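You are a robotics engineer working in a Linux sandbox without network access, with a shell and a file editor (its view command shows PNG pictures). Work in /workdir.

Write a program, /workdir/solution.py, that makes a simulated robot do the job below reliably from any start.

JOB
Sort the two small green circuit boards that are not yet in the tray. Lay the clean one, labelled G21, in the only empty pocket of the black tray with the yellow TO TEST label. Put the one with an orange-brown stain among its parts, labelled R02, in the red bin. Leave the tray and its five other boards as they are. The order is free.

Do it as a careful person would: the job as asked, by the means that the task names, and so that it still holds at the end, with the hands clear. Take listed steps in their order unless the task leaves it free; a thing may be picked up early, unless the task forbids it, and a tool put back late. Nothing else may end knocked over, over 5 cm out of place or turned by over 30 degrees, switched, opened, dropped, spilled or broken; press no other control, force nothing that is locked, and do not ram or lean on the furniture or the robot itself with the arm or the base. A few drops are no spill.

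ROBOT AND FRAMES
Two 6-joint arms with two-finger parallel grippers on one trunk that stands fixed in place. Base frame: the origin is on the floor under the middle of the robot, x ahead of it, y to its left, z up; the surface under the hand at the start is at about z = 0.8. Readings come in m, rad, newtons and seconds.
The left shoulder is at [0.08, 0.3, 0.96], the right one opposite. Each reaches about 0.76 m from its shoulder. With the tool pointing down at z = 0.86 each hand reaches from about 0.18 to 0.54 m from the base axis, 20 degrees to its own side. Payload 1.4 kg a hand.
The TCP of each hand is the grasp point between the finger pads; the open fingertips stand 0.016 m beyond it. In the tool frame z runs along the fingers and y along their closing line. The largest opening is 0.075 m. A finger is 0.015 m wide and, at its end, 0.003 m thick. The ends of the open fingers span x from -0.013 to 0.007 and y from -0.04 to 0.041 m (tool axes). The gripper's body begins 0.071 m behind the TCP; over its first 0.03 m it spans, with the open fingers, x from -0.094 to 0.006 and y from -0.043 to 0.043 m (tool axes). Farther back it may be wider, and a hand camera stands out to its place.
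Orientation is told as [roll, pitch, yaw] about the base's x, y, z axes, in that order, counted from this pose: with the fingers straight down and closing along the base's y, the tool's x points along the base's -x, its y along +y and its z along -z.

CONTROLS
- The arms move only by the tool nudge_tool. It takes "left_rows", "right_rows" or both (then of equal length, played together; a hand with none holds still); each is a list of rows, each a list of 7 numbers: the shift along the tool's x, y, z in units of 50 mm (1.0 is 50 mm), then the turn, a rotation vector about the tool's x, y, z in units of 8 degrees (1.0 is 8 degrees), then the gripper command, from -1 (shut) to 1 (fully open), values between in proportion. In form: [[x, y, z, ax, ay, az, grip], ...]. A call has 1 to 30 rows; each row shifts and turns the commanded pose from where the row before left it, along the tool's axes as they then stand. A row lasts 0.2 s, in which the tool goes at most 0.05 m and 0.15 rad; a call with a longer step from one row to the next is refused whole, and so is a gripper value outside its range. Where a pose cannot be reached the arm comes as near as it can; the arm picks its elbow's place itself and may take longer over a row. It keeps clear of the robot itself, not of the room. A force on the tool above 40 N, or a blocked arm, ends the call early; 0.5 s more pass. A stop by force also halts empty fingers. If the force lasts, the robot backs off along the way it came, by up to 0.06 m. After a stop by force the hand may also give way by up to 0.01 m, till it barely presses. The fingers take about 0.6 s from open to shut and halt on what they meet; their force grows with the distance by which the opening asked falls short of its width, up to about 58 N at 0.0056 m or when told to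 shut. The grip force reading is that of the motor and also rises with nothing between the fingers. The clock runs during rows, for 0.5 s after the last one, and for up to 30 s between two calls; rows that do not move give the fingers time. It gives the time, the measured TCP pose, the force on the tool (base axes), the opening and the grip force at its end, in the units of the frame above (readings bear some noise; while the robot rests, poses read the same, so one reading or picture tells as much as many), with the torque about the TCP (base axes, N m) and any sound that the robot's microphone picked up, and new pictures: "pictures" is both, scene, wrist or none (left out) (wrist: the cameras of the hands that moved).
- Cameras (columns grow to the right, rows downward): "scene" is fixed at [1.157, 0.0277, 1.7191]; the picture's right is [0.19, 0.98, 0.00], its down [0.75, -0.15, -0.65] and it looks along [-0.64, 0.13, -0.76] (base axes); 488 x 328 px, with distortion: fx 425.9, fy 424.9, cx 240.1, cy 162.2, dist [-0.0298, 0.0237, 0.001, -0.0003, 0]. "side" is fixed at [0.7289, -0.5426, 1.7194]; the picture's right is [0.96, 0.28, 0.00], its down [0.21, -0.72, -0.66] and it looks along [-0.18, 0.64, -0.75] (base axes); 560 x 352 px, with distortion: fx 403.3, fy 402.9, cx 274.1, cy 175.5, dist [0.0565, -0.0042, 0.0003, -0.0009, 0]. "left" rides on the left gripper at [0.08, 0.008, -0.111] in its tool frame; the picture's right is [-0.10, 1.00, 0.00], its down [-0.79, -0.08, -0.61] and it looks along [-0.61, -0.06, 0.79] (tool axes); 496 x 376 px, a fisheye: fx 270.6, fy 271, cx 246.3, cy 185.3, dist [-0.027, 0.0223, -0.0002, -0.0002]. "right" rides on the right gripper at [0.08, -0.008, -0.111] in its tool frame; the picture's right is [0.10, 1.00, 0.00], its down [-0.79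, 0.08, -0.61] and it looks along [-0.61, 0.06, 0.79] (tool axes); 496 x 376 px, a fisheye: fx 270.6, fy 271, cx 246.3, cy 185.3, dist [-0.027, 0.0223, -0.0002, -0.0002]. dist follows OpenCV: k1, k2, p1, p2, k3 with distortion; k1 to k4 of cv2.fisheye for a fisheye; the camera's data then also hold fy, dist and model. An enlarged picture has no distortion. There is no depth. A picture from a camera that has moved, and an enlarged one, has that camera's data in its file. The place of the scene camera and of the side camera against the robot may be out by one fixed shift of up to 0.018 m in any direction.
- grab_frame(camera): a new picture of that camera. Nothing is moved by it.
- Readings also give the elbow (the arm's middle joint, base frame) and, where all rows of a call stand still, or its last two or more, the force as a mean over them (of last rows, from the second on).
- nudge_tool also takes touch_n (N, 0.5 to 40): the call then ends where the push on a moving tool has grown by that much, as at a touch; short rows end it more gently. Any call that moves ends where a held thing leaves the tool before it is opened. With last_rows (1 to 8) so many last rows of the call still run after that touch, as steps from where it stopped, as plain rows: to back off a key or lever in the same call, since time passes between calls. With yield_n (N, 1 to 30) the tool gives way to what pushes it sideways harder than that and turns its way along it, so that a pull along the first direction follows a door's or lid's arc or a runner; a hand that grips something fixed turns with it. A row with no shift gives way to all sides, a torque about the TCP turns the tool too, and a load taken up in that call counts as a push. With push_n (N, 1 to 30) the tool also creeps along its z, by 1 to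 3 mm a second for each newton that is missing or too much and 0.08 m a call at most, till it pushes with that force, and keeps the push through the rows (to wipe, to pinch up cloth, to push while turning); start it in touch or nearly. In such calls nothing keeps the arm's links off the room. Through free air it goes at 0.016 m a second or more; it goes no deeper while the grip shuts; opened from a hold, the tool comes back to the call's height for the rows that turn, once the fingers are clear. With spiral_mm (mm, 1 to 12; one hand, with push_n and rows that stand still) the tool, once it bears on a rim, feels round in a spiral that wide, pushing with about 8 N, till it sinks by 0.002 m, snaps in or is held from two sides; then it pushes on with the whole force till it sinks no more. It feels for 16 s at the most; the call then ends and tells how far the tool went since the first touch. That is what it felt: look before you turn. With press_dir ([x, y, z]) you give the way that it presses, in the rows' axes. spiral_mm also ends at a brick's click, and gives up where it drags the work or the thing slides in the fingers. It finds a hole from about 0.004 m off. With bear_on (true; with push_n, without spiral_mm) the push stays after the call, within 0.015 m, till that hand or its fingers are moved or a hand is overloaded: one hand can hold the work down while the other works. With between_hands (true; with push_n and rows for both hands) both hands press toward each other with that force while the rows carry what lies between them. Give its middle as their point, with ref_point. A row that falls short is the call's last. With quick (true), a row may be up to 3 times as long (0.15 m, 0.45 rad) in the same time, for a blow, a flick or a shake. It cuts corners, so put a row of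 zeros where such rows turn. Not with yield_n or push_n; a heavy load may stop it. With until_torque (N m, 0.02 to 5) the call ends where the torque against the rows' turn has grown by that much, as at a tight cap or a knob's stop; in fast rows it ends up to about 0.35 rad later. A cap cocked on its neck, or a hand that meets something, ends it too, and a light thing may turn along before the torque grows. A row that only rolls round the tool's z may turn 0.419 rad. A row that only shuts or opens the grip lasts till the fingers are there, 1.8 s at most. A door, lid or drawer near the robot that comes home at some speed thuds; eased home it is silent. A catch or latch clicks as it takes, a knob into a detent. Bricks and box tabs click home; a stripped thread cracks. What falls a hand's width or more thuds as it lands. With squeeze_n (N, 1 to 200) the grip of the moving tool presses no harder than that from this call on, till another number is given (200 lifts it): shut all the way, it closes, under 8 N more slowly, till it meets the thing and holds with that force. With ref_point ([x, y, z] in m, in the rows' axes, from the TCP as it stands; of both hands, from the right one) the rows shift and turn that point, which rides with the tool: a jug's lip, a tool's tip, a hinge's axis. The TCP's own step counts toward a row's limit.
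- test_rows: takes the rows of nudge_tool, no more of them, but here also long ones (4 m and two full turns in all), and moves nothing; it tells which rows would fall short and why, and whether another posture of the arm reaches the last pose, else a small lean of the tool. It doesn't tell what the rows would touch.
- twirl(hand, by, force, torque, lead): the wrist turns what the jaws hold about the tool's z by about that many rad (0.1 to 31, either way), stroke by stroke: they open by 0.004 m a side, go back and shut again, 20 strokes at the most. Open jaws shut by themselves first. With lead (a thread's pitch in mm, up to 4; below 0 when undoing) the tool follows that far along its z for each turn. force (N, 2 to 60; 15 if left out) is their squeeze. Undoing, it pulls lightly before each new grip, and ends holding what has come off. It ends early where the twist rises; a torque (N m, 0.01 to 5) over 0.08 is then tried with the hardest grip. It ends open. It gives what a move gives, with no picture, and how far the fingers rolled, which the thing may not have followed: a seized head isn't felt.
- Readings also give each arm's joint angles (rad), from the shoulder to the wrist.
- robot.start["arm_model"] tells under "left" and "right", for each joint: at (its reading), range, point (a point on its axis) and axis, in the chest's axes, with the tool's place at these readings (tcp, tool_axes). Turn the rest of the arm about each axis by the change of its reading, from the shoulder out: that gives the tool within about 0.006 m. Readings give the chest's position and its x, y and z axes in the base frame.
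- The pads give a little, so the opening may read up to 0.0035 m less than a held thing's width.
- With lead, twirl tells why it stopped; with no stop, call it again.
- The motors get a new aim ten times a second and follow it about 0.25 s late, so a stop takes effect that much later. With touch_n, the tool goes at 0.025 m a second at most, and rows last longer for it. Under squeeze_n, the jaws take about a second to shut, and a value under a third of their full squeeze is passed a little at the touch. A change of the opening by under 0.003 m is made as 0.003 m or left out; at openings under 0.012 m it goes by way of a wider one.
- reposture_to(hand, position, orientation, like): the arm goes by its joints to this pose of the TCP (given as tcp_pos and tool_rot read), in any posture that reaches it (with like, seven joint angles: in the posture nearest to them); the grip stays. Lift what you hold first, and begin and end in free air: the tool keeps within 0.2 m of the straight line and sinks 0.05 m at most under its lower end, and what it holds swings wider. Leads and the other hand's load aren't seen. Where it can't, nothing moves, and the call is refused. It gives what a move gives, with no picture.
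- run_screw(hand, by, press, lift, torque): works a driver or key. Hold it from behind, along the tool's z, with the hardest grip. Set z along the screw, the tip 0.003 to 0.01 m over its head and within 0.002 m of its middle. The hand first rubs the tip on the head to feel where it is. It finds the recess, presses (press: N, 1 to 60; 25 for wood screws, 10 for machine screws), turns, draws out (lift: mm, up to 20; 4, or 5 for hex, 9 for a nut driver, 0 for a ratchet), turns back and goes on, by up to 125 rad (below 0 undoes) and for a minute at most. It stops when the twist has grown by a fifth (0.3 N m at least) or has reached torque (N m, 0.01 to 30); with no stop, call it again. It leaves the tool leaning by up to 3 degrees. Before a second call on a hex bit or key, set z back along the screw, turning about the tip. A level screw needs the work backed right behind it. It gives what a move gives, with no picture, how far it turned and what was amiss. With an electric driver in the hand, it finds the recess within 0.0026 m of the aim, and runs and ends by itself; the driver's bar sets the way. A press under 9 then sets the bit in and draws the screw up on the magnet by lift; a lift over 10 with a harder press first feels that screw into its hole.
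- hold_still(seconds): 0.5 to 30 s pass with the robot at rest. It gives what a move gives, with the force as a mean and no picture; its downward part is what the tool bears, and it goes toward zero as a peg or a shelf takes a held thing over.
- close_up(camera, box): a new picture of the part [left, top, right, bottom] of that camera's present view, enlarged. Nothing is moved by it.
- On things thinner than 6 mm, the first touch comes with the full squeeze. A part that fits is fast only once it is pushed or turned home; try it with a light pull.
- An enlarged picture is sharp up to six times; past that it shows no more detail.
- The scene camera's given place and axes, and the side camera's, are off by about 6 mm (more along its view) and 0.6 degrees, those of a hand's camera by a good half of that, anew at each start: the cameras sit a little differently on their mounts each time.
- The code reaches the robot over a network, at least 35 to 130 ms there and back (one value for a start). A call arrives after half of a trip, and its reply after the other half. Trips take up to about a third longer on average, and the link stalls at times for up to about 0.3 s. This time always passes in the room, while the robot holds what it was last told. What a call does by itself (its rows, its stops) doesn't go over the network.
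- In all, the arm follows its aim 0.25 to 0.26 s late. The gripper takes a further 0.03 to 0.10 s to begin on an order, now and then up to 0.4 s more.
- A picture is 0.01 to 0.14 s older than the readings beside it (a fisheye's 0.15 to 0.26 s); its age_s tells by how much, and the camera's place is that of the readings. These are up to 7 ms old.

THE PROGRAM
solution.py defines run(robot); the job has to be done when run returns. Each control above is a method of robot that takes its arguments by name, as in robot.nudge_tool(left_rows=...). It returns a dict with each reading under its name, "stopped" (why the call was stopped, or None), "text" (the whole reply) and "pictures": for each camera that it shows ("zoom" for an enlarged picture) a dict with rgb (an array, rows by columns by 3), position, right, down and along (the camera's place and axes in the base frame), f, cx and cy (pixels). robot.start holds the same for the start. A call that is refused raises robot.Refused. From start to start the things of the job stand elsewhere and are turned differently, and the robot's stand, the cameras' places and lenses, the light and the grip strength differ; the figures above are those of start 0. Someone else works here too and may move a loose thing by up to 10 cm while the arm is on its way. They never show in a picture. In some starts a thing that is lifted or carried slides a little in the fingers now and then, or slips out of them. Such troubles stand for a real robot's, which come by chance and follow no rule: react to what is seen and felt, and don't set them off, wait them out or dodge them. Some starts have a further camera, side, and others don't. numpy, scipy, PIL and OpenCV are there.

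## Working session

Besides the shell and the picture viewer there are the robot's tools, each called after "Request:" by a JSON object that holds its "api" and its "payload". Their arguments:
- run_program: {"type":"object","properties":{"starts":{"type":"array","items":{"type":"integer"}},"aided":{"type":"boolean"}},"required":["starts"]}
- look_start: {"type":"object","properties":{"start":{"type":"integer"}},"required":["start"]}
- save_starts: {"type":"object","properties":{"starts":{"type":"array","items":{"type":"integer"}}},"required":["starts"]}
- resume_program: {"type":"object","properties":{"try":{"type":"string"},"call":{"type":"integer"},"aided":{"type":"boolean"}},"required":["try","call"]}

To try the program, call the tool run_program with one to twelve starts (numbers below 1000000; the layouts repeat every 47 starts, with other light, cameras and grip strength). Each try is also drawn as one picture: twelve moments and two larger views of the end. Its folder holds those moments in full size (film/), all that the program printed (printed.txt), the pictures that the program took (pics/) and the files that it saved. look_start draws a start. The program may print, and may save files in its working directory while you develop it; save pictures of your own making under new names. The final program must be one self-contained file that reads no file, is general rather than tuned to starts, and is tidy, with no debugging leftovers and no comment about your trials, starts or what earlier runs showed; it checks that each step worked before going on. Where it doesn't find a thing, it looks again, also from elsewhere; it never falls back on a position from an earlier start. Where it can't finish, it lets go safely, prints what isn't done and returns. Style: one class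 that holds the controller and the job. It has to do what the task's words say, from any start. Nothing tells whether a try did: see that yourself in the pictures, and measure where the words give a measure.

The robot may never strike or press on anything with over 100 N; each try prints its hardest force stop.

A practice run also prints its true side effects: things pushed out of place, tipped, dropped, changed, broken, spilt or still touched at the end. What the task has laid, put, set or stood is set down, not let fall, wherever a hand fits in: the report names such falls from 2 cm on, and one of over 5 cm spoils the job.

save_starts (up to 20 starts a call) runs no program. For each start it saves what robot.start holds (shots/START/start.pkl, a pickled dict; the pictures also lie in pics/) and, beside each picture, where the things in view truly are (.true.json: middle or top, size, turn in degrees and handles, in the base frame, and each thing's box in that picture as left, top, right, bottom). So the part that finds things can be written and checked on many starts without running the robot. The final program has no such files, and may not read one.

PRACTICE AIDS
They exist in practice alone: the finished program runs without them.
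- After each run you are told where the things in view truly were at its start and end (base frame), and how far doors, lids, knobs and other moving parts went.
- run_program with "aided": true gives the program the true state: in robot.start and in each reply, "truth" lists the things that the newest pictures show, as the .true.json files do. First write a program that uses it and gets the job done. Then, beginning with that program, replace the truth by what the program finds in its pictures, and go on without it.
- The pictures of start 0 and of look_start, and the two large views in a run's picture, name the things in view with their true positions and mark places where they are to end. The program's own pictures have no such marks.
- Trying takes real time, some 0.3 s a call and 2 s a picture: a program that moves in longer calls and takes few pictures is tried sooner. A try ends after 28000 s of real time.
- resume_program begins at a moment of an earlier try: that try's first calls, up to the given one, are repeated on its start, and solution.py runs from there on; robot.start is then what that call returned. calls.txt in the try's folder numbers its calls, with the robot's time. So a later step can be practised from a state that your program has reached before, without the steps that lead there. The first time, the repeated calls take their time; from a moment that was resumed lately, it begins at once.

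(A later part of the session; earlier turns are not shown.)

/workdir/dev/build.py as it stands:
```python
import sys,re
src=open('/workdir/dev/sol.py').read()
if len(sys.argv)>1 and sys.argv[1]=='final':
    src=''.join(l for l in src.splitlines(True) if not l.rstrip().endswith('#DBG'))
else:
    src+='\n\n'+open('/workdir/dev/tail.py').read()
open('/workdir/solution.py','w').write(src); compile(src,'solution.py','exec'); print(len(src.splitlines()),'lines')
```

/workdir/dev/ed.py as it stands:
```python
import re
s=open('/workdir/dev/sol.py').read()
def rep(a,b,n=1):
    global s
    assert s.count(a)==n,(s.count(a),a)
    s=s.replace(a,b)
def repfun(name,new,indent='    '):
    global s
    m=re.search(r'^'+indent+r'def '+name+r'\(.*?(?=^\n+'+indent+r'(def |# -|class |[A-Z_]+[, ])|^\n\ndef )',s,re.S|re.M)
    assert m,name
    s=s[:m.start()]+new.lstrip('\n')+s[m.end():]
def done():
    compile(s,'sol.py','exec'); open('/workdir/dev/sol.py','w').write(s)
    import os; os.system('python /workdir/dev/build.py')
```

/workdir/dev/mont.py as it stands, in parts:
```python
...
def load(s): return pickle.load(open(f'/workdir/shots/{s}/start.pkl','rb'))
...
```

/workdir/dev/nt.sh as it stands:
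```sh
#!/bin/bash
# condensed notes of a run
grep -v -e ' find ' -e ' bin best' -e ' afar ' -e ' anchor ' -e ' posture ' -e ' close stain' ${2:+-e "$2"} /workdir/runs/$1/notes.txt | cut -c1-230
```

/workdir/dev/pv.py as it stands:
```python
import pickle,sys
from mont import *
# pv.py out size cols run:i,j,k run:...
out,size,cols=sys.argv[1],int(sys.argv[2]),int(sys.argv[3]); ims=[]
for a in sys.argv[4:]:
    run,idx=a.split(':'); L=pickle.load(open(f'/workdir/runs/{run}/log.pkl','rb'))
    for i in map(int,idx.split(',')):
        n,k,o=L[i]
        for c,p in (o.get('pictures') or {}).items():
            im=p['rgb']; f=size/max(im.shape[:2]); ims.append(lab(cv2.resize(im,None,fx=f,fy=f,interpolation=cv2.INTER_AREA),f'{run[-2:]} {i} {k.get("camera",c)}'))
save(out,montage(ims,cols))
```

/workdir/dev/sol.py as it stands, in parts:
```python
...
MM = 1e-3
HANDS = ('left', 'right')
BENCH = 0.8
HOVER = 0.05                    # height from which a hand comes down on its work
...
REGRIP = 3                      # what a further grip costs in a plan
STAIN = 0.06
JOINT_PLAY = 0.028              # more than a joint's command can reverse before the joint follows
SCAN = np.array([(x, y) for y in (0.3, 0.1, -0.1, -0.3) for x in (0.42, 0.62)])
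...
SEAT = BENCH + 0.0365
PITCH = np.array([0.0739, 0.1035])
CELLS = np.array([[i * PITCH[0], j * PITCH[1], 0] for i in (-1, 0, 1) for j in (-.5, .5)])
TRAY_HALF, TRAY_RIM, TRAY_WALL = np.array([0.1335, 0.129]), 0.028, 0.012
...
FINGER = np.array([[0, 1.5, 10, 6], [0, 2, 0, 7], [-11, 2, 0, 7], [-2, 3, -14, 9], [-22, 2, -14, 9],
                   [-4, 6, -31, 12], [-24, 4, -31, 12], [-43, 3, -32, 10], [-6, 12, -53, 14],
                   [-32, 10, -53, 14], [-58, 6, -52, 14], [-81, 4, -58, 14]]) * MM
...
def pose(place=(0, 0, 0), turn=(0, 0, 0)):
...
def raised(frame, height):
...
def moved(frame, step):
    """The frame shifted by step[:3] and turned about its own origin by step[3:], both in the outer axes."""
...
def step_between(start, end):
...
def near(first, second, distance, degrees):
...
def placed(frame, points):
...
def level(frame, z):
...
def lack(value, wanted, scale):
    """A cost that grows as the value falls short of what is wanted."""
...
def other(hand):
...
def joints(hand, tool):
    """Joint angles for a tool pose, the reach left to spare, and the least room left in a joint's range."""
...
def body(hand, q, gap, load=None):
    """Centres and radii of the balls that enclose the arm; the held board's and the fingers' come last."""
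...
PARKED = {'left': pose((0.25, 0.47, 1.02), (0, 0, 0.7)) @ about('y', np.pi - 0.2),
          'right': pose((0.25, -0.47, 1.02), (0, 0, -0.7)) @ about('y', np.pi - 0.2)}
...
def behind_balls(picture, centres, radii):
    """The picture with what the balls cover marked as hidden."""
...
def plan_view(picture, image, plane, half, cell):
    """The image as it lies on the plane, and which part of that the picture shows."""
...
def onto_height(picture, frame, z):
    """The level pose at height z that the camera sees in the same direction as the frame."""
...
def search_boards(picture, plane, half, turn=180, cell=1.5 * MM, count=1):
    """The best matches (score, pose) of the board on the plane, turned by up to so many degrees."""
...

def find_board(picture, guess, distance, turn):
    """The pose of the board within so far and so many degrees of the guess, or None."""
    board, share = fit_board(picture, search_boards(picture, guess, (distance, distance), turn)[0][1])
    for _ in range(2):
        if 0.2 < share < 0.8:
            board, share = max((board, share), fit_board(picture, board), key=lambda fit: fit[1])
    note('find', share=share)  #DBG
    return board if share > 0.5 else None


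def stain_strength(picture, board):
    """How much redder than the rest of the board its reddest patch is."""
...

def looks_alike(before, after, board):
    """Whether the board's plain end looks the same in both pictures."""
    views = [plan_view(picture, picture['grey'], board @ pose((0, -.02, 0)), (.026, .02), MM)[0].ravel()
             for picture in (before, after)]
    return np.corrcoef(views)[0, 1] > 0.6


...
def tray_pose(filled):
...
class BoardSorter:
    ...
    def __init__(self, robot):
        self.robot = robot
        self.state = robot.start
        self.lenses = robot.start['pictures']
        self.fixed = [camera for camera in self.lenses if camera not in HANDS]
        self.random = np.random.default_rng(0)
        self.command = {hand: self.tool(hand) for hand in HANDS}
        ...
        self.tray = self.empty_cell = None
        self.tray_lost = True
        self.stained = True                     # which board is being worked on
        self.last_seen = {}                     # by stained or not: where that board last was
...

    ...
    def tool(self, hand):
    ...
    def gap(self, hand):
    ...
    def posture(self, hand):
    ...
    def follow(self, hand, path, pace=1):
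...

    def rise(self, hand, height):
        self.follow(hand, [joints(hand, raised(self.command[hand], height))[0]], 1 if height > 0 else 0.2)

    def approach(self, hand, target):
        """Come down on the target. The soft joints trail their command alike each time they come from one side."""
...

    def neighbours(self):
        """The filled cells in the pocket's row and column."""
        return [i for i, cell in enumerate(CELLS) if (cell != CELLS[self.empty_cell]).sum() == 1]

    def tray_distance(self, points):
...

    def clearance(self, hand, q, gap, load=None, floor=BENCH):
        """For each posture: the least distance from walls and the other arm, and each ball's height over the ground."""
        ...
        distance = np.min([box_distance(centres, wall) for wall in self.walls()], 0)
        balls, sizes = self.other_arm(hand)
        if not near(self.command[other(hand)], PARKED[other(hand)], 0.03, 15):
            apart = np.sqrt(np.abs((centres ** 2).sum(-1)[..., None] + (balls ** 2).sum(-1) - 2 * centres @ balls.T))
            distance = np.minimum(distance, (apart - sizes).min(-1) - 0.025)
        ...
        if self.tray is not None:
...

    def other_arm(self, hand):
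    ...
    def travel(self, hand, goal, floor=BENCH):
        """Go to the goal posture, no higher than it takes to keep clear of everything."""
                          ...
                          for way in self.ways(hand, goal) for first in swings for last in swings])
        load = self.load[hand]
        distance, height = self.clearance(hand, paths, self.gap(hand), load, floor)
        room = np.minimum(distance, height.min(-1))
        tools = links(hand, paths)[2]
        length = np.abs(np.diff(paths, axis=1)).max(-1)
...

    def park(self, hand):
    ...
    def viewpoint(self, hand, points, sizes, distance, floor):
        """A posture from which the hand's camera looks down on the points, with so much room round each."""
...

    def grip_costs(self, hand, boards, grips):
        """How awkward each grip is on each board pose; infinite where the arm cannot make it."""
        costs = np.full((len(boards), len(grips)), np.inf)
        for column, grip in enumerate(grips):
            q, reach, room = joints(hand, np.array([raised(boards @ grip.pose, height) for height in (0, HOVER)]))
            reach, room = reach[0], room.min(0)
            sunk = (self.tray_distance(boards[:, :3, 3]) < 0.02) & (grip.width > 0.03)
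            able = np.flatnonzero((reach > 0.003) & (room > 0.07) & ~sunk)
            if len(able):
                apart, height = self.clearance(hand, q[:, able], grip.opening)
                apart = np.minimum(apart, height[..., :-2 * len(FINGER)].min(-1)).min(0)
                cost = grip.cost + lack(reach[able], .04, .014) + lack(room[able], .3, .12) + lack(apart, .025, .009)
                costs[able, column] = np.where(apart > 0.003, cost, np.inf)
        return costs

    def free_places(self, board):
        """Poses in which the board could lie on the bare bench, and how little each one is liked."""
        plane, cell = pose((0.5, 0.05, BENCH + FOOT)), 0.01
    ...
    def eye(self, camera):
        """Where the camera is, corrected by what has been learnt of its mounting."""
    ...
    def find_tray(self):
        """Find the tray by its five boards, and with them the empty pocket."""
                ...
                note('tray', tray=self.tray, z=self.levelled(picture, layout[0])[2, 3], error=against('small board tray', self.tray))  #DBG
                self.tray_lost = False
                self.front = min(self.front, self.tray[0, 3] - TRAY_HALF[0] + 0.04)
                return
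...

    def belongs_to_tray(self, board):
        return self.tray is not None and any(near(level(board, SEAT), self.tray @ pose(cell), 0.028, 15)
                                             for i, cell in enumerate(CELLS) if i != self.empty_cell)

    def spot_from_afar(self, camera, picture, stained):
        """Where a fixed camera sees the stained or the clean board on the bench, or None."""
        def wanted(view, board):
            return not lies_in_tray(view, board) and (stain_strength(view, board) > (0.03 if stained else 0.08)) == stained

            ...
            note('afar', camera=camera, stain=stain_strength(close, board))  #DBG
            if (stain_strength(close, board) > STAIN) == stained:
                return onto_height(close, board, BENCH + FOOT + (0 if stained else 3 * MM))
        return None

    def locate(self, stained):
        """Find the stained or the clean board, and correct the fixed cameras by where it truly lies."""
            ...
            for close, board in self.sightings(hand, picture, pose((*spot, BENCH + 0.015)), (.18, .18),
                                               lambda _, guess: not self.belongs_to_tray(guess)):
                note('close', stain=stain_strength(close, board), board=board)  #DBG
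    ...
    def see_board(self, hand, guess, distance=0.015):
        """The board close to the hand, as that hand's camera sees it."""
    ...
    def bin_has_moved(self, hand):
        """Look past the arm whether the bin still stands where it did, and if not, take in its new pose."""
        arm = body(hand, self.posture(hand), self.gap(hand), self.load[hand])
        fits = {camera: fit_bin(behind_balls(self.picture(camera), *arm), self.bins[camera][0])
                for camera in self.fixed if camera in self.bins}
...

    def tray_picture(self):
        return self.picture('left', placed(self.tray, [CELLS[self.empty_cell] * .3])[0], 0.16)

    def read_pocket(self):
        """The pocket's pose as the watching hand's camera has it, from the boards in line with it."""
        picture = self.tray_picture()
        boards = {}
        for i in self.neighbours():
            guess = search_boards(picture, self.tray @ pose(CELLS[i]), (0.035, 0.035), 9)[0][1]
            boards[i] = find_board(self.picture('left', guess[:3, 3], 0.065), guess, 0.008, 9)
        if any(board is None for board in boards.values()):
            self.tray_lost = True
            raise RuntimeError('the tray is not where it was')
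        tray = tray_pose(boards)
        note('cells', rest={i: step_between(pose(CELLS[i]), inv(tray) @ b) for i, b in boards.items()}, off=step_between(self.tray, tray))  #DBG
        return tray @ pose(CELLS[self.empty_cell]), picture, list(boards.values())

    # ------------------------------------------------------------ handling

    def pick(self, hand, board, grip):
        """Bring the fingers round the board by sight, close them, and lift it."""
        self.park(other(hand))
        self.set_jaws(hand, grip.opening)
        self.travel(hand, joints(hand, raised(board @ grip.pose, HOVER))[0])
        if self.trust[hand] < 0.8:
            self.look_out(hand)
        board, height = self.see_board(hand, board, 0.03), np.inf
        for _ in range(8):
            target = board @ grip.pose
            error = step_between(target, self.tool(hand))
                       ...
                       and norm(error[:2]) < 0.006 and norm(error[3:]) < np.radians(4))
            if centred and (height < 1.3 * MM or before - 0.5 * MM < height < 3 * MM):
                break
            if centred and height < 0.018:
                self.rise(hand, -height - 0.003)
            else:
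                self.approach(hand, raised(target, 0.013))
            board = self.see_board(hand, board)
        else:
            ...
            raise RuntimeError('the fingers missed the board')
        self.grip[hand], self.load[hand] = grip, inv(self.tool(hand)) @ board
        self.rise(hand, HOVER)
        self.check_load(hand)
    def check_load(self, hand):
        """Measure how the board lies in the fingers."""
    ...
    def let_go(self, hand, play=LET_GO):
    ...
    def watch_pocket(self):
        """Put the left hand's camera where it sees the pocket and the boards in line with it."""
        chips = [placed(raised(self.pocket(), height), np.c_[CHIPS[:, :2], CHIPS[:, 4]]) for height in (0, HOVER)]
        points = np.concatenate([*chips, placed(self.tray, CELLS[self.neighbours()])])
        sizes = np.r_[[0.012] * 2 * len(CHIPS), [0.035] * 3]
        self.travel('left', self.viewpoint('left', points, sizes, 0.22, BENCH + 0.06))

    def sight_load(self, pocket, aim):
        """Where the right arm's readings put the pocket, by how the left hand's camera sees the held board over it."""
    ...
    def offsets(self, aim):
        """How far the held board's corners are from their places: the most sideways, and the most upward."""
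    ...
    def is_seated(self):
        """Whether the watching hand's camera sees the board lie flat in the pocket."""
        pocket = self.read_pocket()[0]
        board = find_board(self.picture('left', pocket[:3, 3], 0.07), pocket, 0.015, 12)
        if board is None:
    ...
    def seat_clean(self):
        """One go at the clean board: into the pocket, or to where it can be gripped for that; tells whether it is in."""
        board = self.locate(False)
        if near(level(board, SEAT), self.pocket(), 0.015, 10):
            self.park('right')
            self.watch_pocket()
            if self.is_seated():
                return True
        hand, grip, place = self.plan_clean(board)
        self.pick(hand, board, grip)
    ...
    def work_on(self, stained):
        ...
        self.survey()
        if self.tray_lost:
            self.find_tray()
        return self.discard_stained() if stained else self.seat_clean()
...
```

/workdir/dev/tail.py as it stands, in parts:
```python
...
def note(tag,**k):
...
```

```bash
cd /workdir/dev; python pv.py lean.png 500 3 010_start20:164,165,168,169,186,190; cat tail.py; ./nt.sh 010_start20 | grep -n -i -e trouble -e cells | head -20; grep -h cells ../runs/0{09,10}*/notes.txt | cut -c1-330 | head
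```

```text
import pickle as _pickle, time as _time, traceback as _tb
_LOG=[]; _NOTES=open('notes.txt','w'); _TRUTH={}; _T0=_time.time()
def _fmt(v):
    if isinstance(v,np.ndarray) and v.shape==(4,4): return '<%.4f %.4f %.4f y%.1f t%.1f>'%(*v[:3,3],np.degrees(heading(v)),np.degrees(tilt(v)))
    if isinstance(v,np.ndarray) and v.shape==(6,): return '(%.1f %.1f %.1f|%.1f %.1f %.1f)'%(*v[:3]*1e3,*np.degrees(v[3:]))
    if isinstance(v,np.ndarray): return '['+' '.join('%.3g'%x for x in v.ravel())+']'
    if isinstance(v,(float,np.floating)): return '%.3g'%v
    if isinstance(v,dict): return '{'+' '.join(f'{k}:{_fmt(x)}' for k,x in v.items())+'}'
    if isinstance(v,(list,tuple)): return '['+' '.join(map(_fmt,v))+']'
    return str(v)
def note(tag,**k):
    if 'q' in k: k['q']=list(np.round(k['q'],2))
    _NOTES.write(f'{len(_LOG):3d} {tag} '+' '.join(f'{a}={_fmt(b)}' for a,b in k.items() if b is not None)+'\n'); _NOTES.flush()
def describe(g): return ('speaker' if g.width<.03 else 'edge%.0f:'%(placed(g.pose,[[0,0,.016]])[0,1]*100))+'%+d lean %d'%(round(np.degrees(heading(g.pose@about('y',g.lean)@about('x',np.pi)))),round(np.degrees(g.lean)))
def _things(name): return [pose(t.get('centre',t.get('top')),(0,0,np.radians(t.get('yaw',0)))) for t in _TRUTH.get('now',[]) if t['name']==name]
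def against(name,T):
    L=_things(name)
    return step_between(min(L,key=lambda a:norm(a[:2,3]-T[:2,3])),T) if L else None
def true_board(T,rel=None):
    L=[t for t in _TRUTH.get('now',[]) if t['name']=='circuit board']
    if not L: return None
    t=min(L,key=lambda t:norm(np.array(t['centre'])-T[:3,3])); c=np.array(t['centre'])
    if rel and _things(rel): c=(inv(_things(rel)[0])@np.r_[c,1])[:3]
    return '%s y%s t%s'%((c*1e3).round(1),t['yaw'],t['tilt'])
class _Proxy:
    def __init__(s,r): s._r=r; s.start=r.start; s.Refused=r.Refused; _LOG.append(('start',{},r.start)); _TRUTH['now']=r.start.get('truth') or []
    def __getattr__(s,n):
        def f(**k):
            o=getattr(s._r,n)(**k); _LOG.append((n,k,o))
            if o.get('truth'): _TRUTH['now']=o['truth']
            if 'heard' in o.get('text',''): note('HEARD',text=[l for l in o['text'].split('\n') if 'heard' in l])
            return o
        return f
_print=print
def print(*a):
    note('PRINT',text=' '.join(map(str,a))); _print(len(_LOG),*a)
def run(robot):
    try: BoardSorter(_Proxy(robot)).run()
    except Exception: note('CRASH',text=_tb.format_exc()); raise
    finally:
        _pickle.dump(_LOG,open('log.pkl','wb')); _print('calls',len(_LOG),'pictures',sum(bool(o.get('pictures')) for _,_,o in _LOG),'real %.0f s'%(_time.time()-_T0),'cpu %.0f'%_time.process_time())
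44: 85 PRINT text=Trouble: the fingers do not come to lie round the board.
53:101 PRINT text=Trouble: the board is not where it was.
84:155 PRINT text=Trouble: the board slipped out of the fingers.
120:226 PRINT text=Trouble: the fingers do not come to lie round the board.
142:271 PRINT text=Trouble: the board is not to be seen.
164:309 PRINT text=Trouble: the board is not to be seen.
200:376 PRINT text=Trouble: the fingers do not come to lie round the board.
108 cells rest={0:(0.2 0.1 -0.4|0.5 0.0 -0.5) 2:(0.0 -0.1 0.6|0.5 0.1 -0.5) 5:(-0.3 0.1 -0.3|0.4 0.1 -0.1)} off=(-2.5 -7.6 8.5|0.1 -2.3 -1.5)
125 cells rest={0:(0.4 0.3 0.1|0.1 -0.4 -0.4) 2:(-0.1 -0.3 -0.1|0.2 -0.5 -0.3) 5:(-0.3 0.1 -0.1|0.0 -0.4 0.0)} off=(-2.3 -8.2 8.2|-0.3 -2.7 -1.4)
 78 cells rest={0:(-0.2 0.3 -0.2|0.6 0.0 -0.4) 2:(0.3 -0.7 0.4|0.2 -0.1 -0.3) 5:(-0.2 0.5 -0.3|0.5 -0.5 -0.2)} off=(-2.4 -1.2 -1.7|-0.7 2.6 -0.0)
 95 cells rest={0:(0.1 0.3 -0.1|0.3 -0.1 -0.4) 2:(0.1 -0.6 0.2|0.2 -0.4 -0.3) 5:(-0.3 0.3 -0.2|0.4 -0.3 -0.2)} off=(-2.5 -2.1 -1.4|-0.6 2.6 0.2)
113 cells rest={0:(0.1 0.8 0.4|-0.2 -0.8 -0.0) 2:(0.2 -0.8 -0.7|-0.1 -0.7 0.1) 5:(-0.3 -0.0 0.1|-0.4 -0.8 0.5)} off=(-9.7 2.2 -6.8|-0.4 1.4 3.3)
425 cells rest={0:(-0.0 0.4 -0.2|0.6 -0.0 -0.5) 2:(0.3 -0.8 0.4|0.2 -0.6 -0.5) 5:(-0.3 0.4 -0.3|0.5 -0.1 -0.1)} off=(-4.6 -12.4 12.1|-1.5 0.2 -0.2)
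442 cells rest={0:(0.2 0.3 -0.0|0.2 -0.3 -0.5) 2:(0.0 -0.5 0.0|0.2 -0.1 -0.4) 5:(-0.2 0.3 -0.1|0.0 -0.3 -0.1)} off=(-4.6 -12.3 12.2|-1.8 -0.0 -0.2)
462 cells rest={0:(-0.1 0.2 -0.0|0.2 -0.1 -0.3) 2:(0.1 -0.5 0.1|0.2 -0.2 -0.3) 5:(-0.1 0.3 -0.1|0.0 -0.3 0.1)} off=(-3.8 -13.2 12.0|-1.9 0.0 -0.1)
```

View /workdir/view/lean.png

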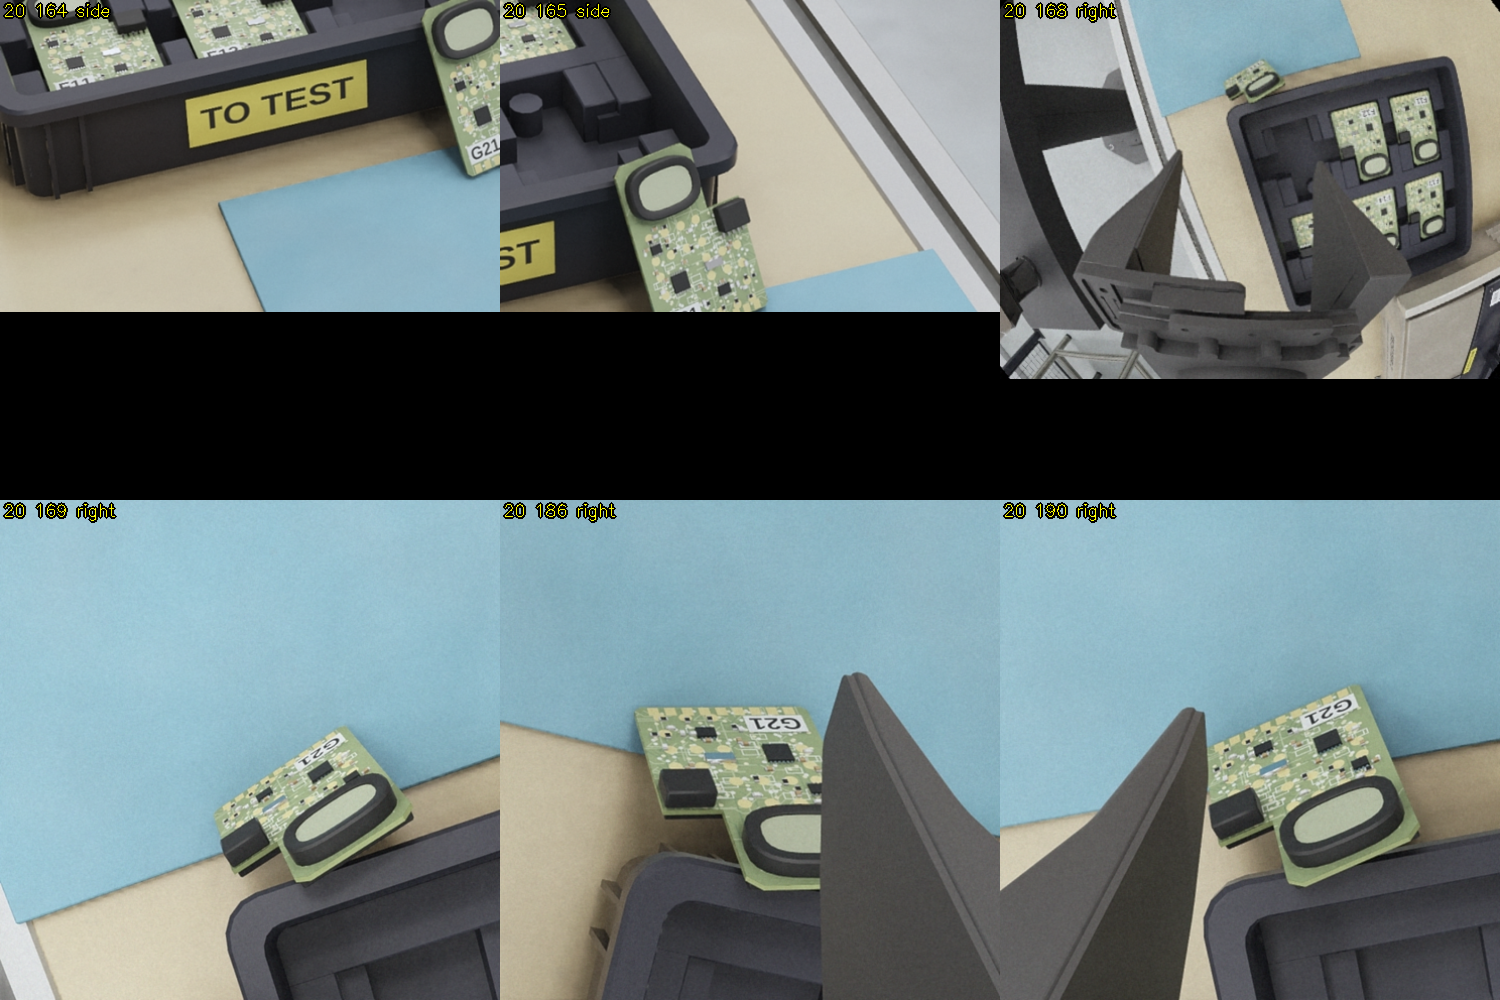

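```bash
cd /workdir/dev; cp sol.py sol_v2.py; cat > e1.py <<'EOF'
from ed import *
# 1: planning ignores the other arm
rep('''    def clearance(self, hand, q, gap, load=None, floor=BENCH):''','''    def clearance(self, hand, q, gap, load=None, floor=BENCH, alone=False):''')
rep('''        balls, sizes = self.other_arm(hand)
        if not near(self.command[other(hand)], PARKED[other(hand)], 0.03, 15):
''','''        if not (alone or near(self.command[other(hand)], PARKED[other(hand)], 0.03, 15)):
            balls, sizes = self.balls(other(hand))
''')
repfun('other_arm','''
    def balls(self, hand, load=None):
        return body(hand, joints(hand, self.tool(hand))[0], self.gap(hand), load)
''')
rep('self.other_arm(hand)','self.balls(other(hand))')
repfun('grip_costs','''
    def grip_costs(self, hand, boards, grips):
        """How awkward each grip is on each board pose; infinite where the arm cannot make it."""
        costs = np.full((len(boards), len(grips)), np.inf)
        for column, grip in enumerate(grips):
            q, reach, room = joints(hand, np.array([boards @ raised(grip.pose, height) for height in (0, HOVER)]))
            reach, room = reach[0], room.min(0)
            tips = placed(boards @ grip.pose, [(0, side * grip.opening / 2, 0.016) for side in (-1, 1)])
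            sunk = (self.tray_distance(tips).min(1) < 0.003) & (grip.width > 0.03)
            able = np.flatnonzero((reach > 0.003) & (room > 0.07) & ~sunk)
            if len(able):
                apart, height = self.clearance(hand, q[:, able], grip.opening, alone=True)
                apart = np.minimum(apart, height[..., :-2 * len(FINGER)].min(-1)).min(0)
                cost = grip.cost + lack(reach[able], .04, .014) + lack(room[able], .3, .12) + lack(apart, .025, .009)
                costs[able, column] = np.where(apart > 0.003, cost, np.inf)
        return costs
''')
# 2: tray boards
repfun('belongs_to_tray','''
    def belongs_to_tray(self, board):
        """Whether the board lies in one of the tray's five filled cells."""
        local = inv(self.tray) @ board
        inside = (np.abs(local[:2, 3] - np.delete(CELLS, self.empty_cell, 0)[:, :2]) < PITCH / 2).all(1)
        return inside.any() and near(local, np.eye(4), 1, 15)
''')
rep('''                                               lambda _, guess: not self.belongs_to_tray(guess)):''',
    '''                                               lambda view, guess: not self.belongs_to_tray(onto_height(view, guess, SEAT))):''')
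rep('''                if (stain_strength(close, board) > STAIN) == stained:
                    if tilt''','''                if (stain_strength(close, board) > STAIN) == stained and not self.belongs_to_tray(board):
                    if tilt''')
# 3: reading the pocket
rep('''def looks_alike(before, after, board):
    """Whether the board's plain end looks the same in both pictures."""
    views = [plan_view(picture, picture['grey'], board @ pose((0, -.02, 0)), (.026, .02), MM)[0].ravel()
             for picture in (before, after)]
    return np.corrcoef(views)[0, 1] > 0.6
''','''def likeness(before, after, plane, half):
    """How much alike a patch of the plane looks in two pictures, from -1 to 1."""
    (old, _), (new, shown) = (plan_view(picture, picture['grey'], plane, half, 4 * MM) for picture in (before, after))
    return np.corrcoef(old[shown], new[shown])[0, 1] if shown.mean() > 0.2 else 1
''')
rep('''    def neighbours(self):
        """The filled cells in the pocket's row and column."""
        return [i for i, cell in enumerate(CELLS) if (cell != CELLS[self.empty_cell]).sum() == 1]
''','''    def neighbours(self):
        """The filled cells, first those in the pocket's row and column."""
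        return np.argsort(np.abs(CELLS - CELLS[self.empty_cell]).sum(1))[1:]
''')
rep('''placed(self.tray, CELLS[self.neighbours()])])''','''placed(self.tray, CELLS[self.neighbours()[:3]])])''')
rep('''        self.travel('left', self.viewpoint('left', points, sizes, 0.22, BENCH + 0.06))
''','''        self.travel('left', self.viewpoint('left', points, sizes, 0.22, BENCH + 0.06))
        self.state = self.robot.hold_still(seconds=0.5)
''')
rep('''    def tray_picture(self):
        return self.picture('left', placed(self.tray, [CELLS[self.empty_cell] * .3])[0], 0.16)

''','''    def tray_has_moved(self, pictures):
        """Whether the fixed cameras, looking past the arms, no longer see the tray as they did when it was found."""
        alike = []
        for camera, picture in pictures.items():
            for hand in HANDS:
                picture = behind_balls(picture, *self.balls(hand, self.load[hand]))
            before = dict(self.tray_views[camera], pose=picture['pose'])
            alike.append(likeness(before, picture, self.tray, TRAY_HALF + 0.03))
        note('tray', alike=alike)  #DBG
        return np.mean(alike) < 0.6

''')
repfun('read_pocket','''
    def read_pocket(self):
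        """The pocket's pose as the watching hand's camera has it, from the boards round it."""
        picture = self.picture('left', placed(self.tray, [CELLS[self.empty_cell] * .3])[0], 0.16)
        boards = {}
        for i in self.neighbours():
            score, guess = search_boards(picture, self.tray @ pose(CELLS[i]), (0.03, 0.03), 9)[0]
            note('cell', i=i, score=score)  #DBG
            if score > 0.55 and len(boards) < 3:
                board = find_board(self.picture('left', guess[:3, 3], 0.065), guess, 0.008, 9, 0.6)
                if board is not None and near(board, guess, 0.03, 10):
                    boards[i] = board
        if len(boards) >= 2:
            tray = tray_pose(boards)
            note('cells', rest={i: step_between(pose(CELLS[i]), inv(tray) @ b) for i, b in boards.items()}, off=step_between(self.tray, tray))  #DBG
            if all(near(board, tray @ pose(CELLS[i]), 0.005, 5) for i, board in boards.items()):
                return tray @ pose(CELLS[self.empty_cell])
        self.tray_lost = True
        raise RuntimeError('the boards in the tray are not to be seen where they were')
''')
rep('''def find_board(picture, guess, distance, turn):''','''def find_board(picture, guess, distance, turn, least=0.5):''')
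rep('''    return board if share > 0.5 else None''','''    return board if share > least else None''')
rep('''                self.tray_lost = False
''','''                self.tray_views, self.tray_lost = self.overview, False
''')
rep('''        self.tray_lost = True
        self.stained''','''        self.tray_views = {}                    # the overview of the time when the tray was found
        self.tray_lost = True
        self.laid = False                       # whether the clean board was last let go in its pocket
        self.stained''')
repfun('insert','''
    def line_up(self):
        """Bring the held board just over the pocket; gives the pocket as watched, and as the right arm reads it."""
        hand, pocket = 'right', self.read_pocket()
        aim = self.sight_load(pocket, self.pocket())
        for step, height in enumerate([0.025] + [0.012] * 6):
            self.approach(hand, aim @ pose((0, 0, height)) @ inv(self.load[hand]))
            pocket, before = self.read_pocket(), pocket
            if not near(pocket, before, 0.008, 5):
                self.tray_lost = True
                raise RuntimeError('the tray has moved')
            aim = moved(aim, step_between(aim, self.sight_load(pocket, aim)) * (0.6 if step else 1))
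            note('lined', offsets=np.array(self.offsets(aim)) * 1e3, aim=aim, pocket=step_between(before, pocket))  #DBG
            if step and self.offsets(aim)[0] < (1 + 0.2 * step) * MM:
                break
        return pocket, aim

    def insert(self):
        """Lower the held board into the pocket as the left hand's camera guides it, and let go."""
        hand = 'right'
        self.travel(hand, joints(hand, raised(self.pocket() @ inv(self.load[hand]), HOVER))[0])
        self.check_load(hand)
        self.watch_pocket()
        for _ in range(4):
            if self.tray_has_moved({camera: self.picture(camera) for camera in self.fixed}):
                self.tray_lost = True
                raise RuntimeError('the tray has moved')
            pocket, aim = self.line_up()
            self.rise(hand, aim[2, 3] - (self.tool(hand) @ self.load[hand])[2, 3])
            aside, above = self.offsets(self.sight_load(pocket, aim))
            note('down', aside=aside * 1e3, above=above * 1e3, lead=step_between(self.tool(hand), self.command[hand]))  #DBG
            if aside < 3.5 * MM and above < 4.5 * MM:
                self.let_go(hand, 0.005)
                self.laid = True
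                self.rise(hand, HOVER)
                return
            self.rise(hand, aim[2, 3] + HOVER - (self.command[hand] @ self.load[hand])[2, 3])
            self.check_load(hand)
        raise RuntimeError('the board does not go into the pocket')
''')
rep('''        pocket = self.read_pocket()[0]
''','''        pocket = self.read_pocket()
''')
rep('''        if self.tray_lost:
            self.find_tray()''','''        if self.tray_lost or self.tray_has_moved(self.overview):
            self.find_tray()''')
rep('''        arm = body(hand, self.posture(hand), self.gap(hand), self.load[hand])
''','''        arm = self.balls(hand, self.load[hand])
''')
# 4: pick
rep('''    def rise(self, hand, height):
        self.follow(hand, [joints(hand, raised(self.command[hand], height))[0]], 1 if height > 0 else 0.2)
''','''    def rise(self, hand, height, up=(0, 0, 1)):
        goal = pose(np.multiply(up, height)) @ self.command[hand]
        self.follow(hand, [joints(hand, goal)[0]], 1 if height > 0 else 0.2)
''')
rep('''        self.travel(hand, joints(hand, raised(board @ grip.pose, HOVER))[0])
''','''        self.travel(hand, joints(hand, board @ raised(grip.pose, HOVER))[0])
''')
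rep('''        board, height = self.see_board(hand, board, 0.03), np.inf
''','''        board, height, pushed = self.see_board(hand, board, 0.03), np.inf, False
''')
rep('''            if centred and (height < 1.3 * MM or before - 0.5 * MM < height < 3 * MM):
                break
            if centred and height < 0.018:
                self.rise(hand, -height - 0.003)
            else:
                self.approach(hand, raised(target, 0.013))
''','''            if centred and (height < (2.3 if pushed else 1.3) * MM or before - 0.5 * MM < height < 3.5 * MM):
                break
            pushed = centred and height < 0.018
            if pushed:
                self.rise(hand, -height - 0.003, board[:3, 2])
            else:
                self.approach(hand, board @ raised(grip.pose, 0.013))
''')
rep('''        self.grip[hand], self.load[hand] = grip, inv(self.tool(hand)) @ board
''','''        self.grip[hand], self.load[hand], self.laid = grip, inv(self.tool(hand)) @ board, False
''')
# 5: attempts
rep('''        board = self.locate(False)
        if near(level(board, SEAT), self.pocket(), 0.015, 10):
            self.park('right')
            self.watch_pocket()
            if self.is_seated():
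                return True
        hand, grip, place''','''        if self.laid:
            self.watch_pocket()
            if self.is_seated():
                return True
        board = self.locate(False)
        hand, grip, place''')
rep('for _ in range(8):\n                done','for _ in range(GOES):\n                done')
rep('''STAIN = 0.06
''','''GOES = 14                       # how often each part of the job is begun
STAIN = 0.06
''')
rep('''        load = self.load[hand]
        distance, height = self.clearance(hand, paths''','''        load = self.load[hand]
        if self.tray_lost:
            floor = max(floor, SEAT + TRAY_RIM)
        distance, height = self.clearance(hand, paths''')
done()
EOF
python e1.py
```

```text
1359 lines
```

Request:
{"api": "run_program", "payload": {"starts": [9,13,18,0], "aided": true}}

```text
start 9: the program ran to its end; ended at 190 s after 150 calls; force stops 0; side effects: none; picture: runs/011_start9/film.png
truly, at the start (base frame, m): circuit board middle [0.699, 0.079, 0.808], turned -139.0 degrees; feed tray free pocket top [0.666, -0.148, 0.832], turned 180.0 degrees; circuit board middle [0.588, 0.253, 0.805], turned -44.0 degrees; reject bin middle [0.821, 0.279, 0.862], turned 116.0 degrees; circuit board middle [0.667, -0.252, 0.837], turned 180.0 degrees; circuit board middle [0.74, -0.251, 0.837], turned -180.0 degrees; small board tray middle [0.74, -0.2, 0.832], turned 180.0 degrees; rework mat middle [0.65, 0.05, 0.801], turned 180.0 degrees; nest brush middle [0.72, 0.48, 0.824], turned -168.0 degrees; circuit board middle [0.74, -0.148, 0.837], turned 180.0 degrees; near tester start button middle [0.602, -0.632, 0.931], slid to -0.0 (shut 0.0, open 0.004); near tester power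 switch middle [0.666, -0.623, 0.936], turned to 90.0 degrees (shut 0.0, open 90.0); circuit board middle [0.813, -0.251, 0.837], turned -180.0 degrees; near tester reset button middle [0.602, -0.678, 0.931], slid to -0.0 (shut 0.0, open 0.004); circuit board middle [0.814, -0.149, 0.837], turned 180.0 degrees
truly, at the end (base frame, m): circuit board middle [0.667, -0.147, 0.837], turned 180.0 degrees; feed tray free pocket top [0.666, -0.148, 0.832], turned 180.0 degrees; circuit board middle [0.817, 0.263, 0.809], turned -45.0 degrees; reject bin middle [0.821, 0.279, 0.863], turned 116.0 degrees; near tester start button middle [0.602, -0.632, 0.931], slid to -0.0 (shut 0.0, open 0.004); near tester reset button middle [0.602, -0.678, 0.931], slid to -0.0 (shut 0.0, open 0.004); near tester power switch middle [0.666, -0.623, 0.936], turned to 90.0 degrees (shut 0.0, open 90.0)
truly, parts that move: near tester start button slides from 0 (shut) to 4 (open) mm: -0 at the start, -0 to -0 on the way, -0 at the end; near tester power switch turns from 0 (shut) to 90 (open) degrees: 90 at the start, 90 to 90 on the way, 90 at the end; near tester reset button slides from 0 (shut) to 4 (open) mm: -0 at the start, -0 to -0 on the way, -0 at the end; main switch turns from 0 (shut) to 90 (open) degrees: 90 at the start, 90 to 90 on the way, 90 at the end; near tester probe nest slides from 0 (shut) to 4 (open) mm: -0 at the start, -0 to -0 on the way, -0 at the end; tray clamp air switch turns from 0 (shut) to 90 (open) degrees: 0 at the start, 0 to 0 on the way, 0 at the end; spray bottle trigger turns from 0 (shut) to 20 (open) degrees: -0 at the start, -0 to -0 on the way, -0 at the end
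calls 151 pictures 82 real 229 s cpu 28

start 13: the program ran to its end; ended at 645 s after 295 calls; force stops 0; side effects: none; picture: runs/011_start13/film.png
truly, at the start (base frame, m): circuit board middle [0.646, 0.005, 0.808], turned -143.0 degrees; feed tray free pocket top [0.617, -0.148, 0.832], turned 180.0 degrees; circuit board middle [0.427, 0.324, 0.805], turned 157.0 degrees; reject bin middle [0.649, 0.321, 0.862], turned 88.0 degrees; circuit board middle [0.618, -0.252, 0.837], turned 180.0 degrees; circuit board middle [0.691, -0.251, 0.837], turned -180.0 degrees; small board tray middle [0.691, -0.2, 0.832], turned 180.0 degrees; rework mat middle [0.601, 0.05, 0.801], turned -180.0 degrees; circuit board middle [0.691, -0.148, 0.837], turned 180.0 degrees; circuit board middle [0.764, -0.251, 0.837], turned -180.0 degrees; circuit board middle [0.765, -0.149, 0.837], turned 180.0 degrees; nest brush middle [0.77, 0.48, 0.824], turned -168.0 degrees; near tester start button middle [0.652, -0.632, 0.931], slid to -0.0 (shut 0.0, open 0.004)
truly, at the end (base frame, m): circuit board middle [0.646, 0.005, 0.808], turned -143.0 degrees; feed tray free pocket top [0.617, -0.148, 0.832], turned 180.0 degrees; circuit board middle [0.655, 0.34, 0.809], turned 17.0 degrees; reject bin middle [0.649, 0.321, 0.863], turned 88.0 degrees; near tester start button middle [0.652, -0.632, 0.931], slid to -0.0 (shut 0.0, open 0.004)
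truly, parts that move: near tester start button slides from 0 (shut) to 4 (open) mm: -0 at the start, -0 to -0 on the way, -0 at the end; near tester power switch turns from 0 (shut) to 90 (open) degrees: 90 at the start, 90 to 90 on the way, 90 at the end; near tester probe nest slides from 0 (shut) to 4 (open) mm: -0 at the start, -0 to -0 on the way, -0 at the end; near tester reset button slides from 0 (shut) to 4 (open) mm: -0 at the start, -0 to -0 on the way, -0 at the end
72 Trouble: the board is not where it was.
89 Trouble: the board is not where it was.
106 Trouble: the board is not where it was.
123 Trouble: the board is not where it was.
140 Trouble: the board is not where it was.
157 Trouble: the board is not where it was.
174 Trouble: the board is not where it was.
191 Trouble: the board is not where it was.
208 Trouble: the board is not where it was.
225 Trouble: the board is not where it was.
242 Trouble: the board is not where it was.
259 Trouble: the board is not where it was.
276 Trouble: the board is not where it was.
293 Trouble: the board is not where it was.
296 Not done: The clean board is not in its pocket.
calls 296 pictures 133 real 598 s cpu 126

start 18: the program ran to its end; ended at 216 s after 168 calls; force stops 0; side effects: none; picture: runs/011_start18/film.png
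truly, at the start (base frame, m): circuit board middle [0.661, 0.011, 0.808], turned -113.0 degrees; feed tray free pocket top [0.599, -0.198, 0.832], turned 180.0 degrees; circuit board middle [0.542, 0.249, 0.805], turned -37.0 degrees; reject bin middle [0.768, 0.28, 0.862], turned 176.0 degrees; circuit board middle [0.6, -0.302, 0.837], turned 180.0 degrees; circuit board middle [0.673, -0.301, 0.837], turned -180.0 degrees; small board tray middle [0.673, -0.25, 0.832], turned 180.0 degrees; circuit board middle [0.673, -0.198, 0.837], turned 180.0 degrees; circuit board middle [0.746, -0.301, 0.837], turned -180.0 degrees; rework mat middle [0.583, 0.0, 0.801], turned 180.0 degrees; circuit board middle [0.747, -0.199, 0.837], turned 180.0 degrees; nest brush middle [0.77, 0.43, 0.824], turned -168.0 degrees
truly, at the end (base frame, m): circuit board middle [0.6, -0.198, 0.837], turned 180.0 degrees; feed tray free pocket top [0.599, -0.199, 0.832], turned -180.0 degrees; circuit board middle [0.761, 0.305, 0.809], turned -83.0 degrees; reject bin middle [0.768, 0.28, 0.863], turned 176.0 degrees; circuit board middle [0.6, -0.302, 0.837], turned -180.0 degrees
truly, parts that move: near tester start button slides from 0 (shut) to 4 (open) mm: -0 at the start, -0 to -0 on the way, -0 at the end; near tester power switch turns from 0 (shut) to 90 (open) degrees: 90 at the start, 90 to 90 on the way, 90 at the end; near tester probe nest slides from 0 (shut) to 4 (open) mm: -0 at the start, -0 to -0 on the way, -0 at the end; near tester reset button slides from 0 (shut) to 4 (open) mm: -0 at the start, -0 to -0 on the way, -0 at the end; spray bottle trigger turns from 0 (shut) to 20 (open) degrees: -0 at the start, -0 to -0 on the way, -0 at the end; tray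 clamp air switch turns from 0 (shut) to 90 (open) degrees: 0 at the start, 0 to 0 on the way, 0 at the end
26 Trouble: the board is not where it was.
calls 169 pictures 90 real 256 s cpu 35

start 0: the program ran to its end; ended at 502 s after 294 calls; force stops 0; side effects: none; picture: runs/011_start0/film.png
truly, at the start (base frame, m): circuit board middle [0.647, 0.118, 0.808], turned -108.0 degrees; feed tray free pocket top [0.63, -0.148, 0.832], turned 180.0 degrees; circuit board middle [0.414, 0.176, 0.805], turned -63.0 degrees; reject bin middle [0.728, 0.313, 0.862], turned -69.0 degrees; circuit board middle [0.631, -0.252, 0.837], turned 180.0 degrees; circuit board middle [0.704, -0.251, 0.837], turned -180.0 degrees; small board tray middle [0.704, -0.2, 0.832], turned 180.0 degrees; rework mat middle [0.614, 0.05, 0.801], turned 180.0 degrees; circuit board middle [0.704, -0.148, 0.837], turned 180.0 degrees; circuit board middle [0.777, -0.251, 0.837], turned -180.0 degrees; circuit board middle [0.778, -0.149, 0.837], turned 180.0 degrees; nest brush middle [0.77, 0.48, 0.824], turned -168.0 degrees; near tester start button middle [0.652, -0.632, 0.931], slid to -0.0 (shut 0.0, open 0.004)
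truly, at the end (base frame, m): circuit board middle [0.596, -0.017, 0.808], turned 177.0 degrees; feed tray free pocket top [0.63, -0.148, 0.832], turned 180.0 degrees; circuit board middle [0.693, 0.286, 0.809], turned -156.0 degrees; reject bin middle [0.728, 0.313, 0.863], turned -69.0 degrees; near tester start button middle [0.652, -0.632, 0.931], slid to -0.0 (shut 0.0, open 0.004)
truly, parts that move: near tester start button slides from 0 (shut) to 4 (open) mm: -0 at the start, -0 to -0 on the way, -0 at the end; near tester power switch turns from 0 (shut) to 90 (open) degrees: 90 at the start, 90 to 90 on the way, 90 at the end; main switch turns from 0 (shut) to 90 (open) degrees: 90 at the start, 90 to 90 on the way, 90 at the end; near tester probe nest slides from 0 (shut) to 4 (open) mm: -0 at the start, -0 to -0 on the way, -0 at the end; tray clamp air switch turns from 0 (shut) to 90 (open) degrees: 0 at the start, 0 to 0 on the way, 0 at the end; near tester reset button slides from 0 (shut) to 4 (open) mm: -0 at the start, -0 to -0 on the way, -0 at the end
101 Trouble: the board slipped out of the fingers.
117 Trouble: the board is not where it was.
135 Trouble: the board is not where it was.
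182 Trouble: the boards in the tray are not to be seen where they were.
222 Trouble: the board slipped out of the fingers.
233 Trouble: no grip reaches the clean board.
242 Trouble: no grip reaches the clean board.
250 Trouble: no grip reaches the clean board.
258 Trouble: no grip reaches the clean board.
266 Trouble: no grip reaches the clean board.
274 Trouble: no grip reaches the clean board.
283 Trouble: no grip reaches the clean board.
293 Trouble: no grip reaches the clean board.
295 Not done: The clean board is not in its pocket.
calls 295 pictures 160 real 574 s cpu 127
```

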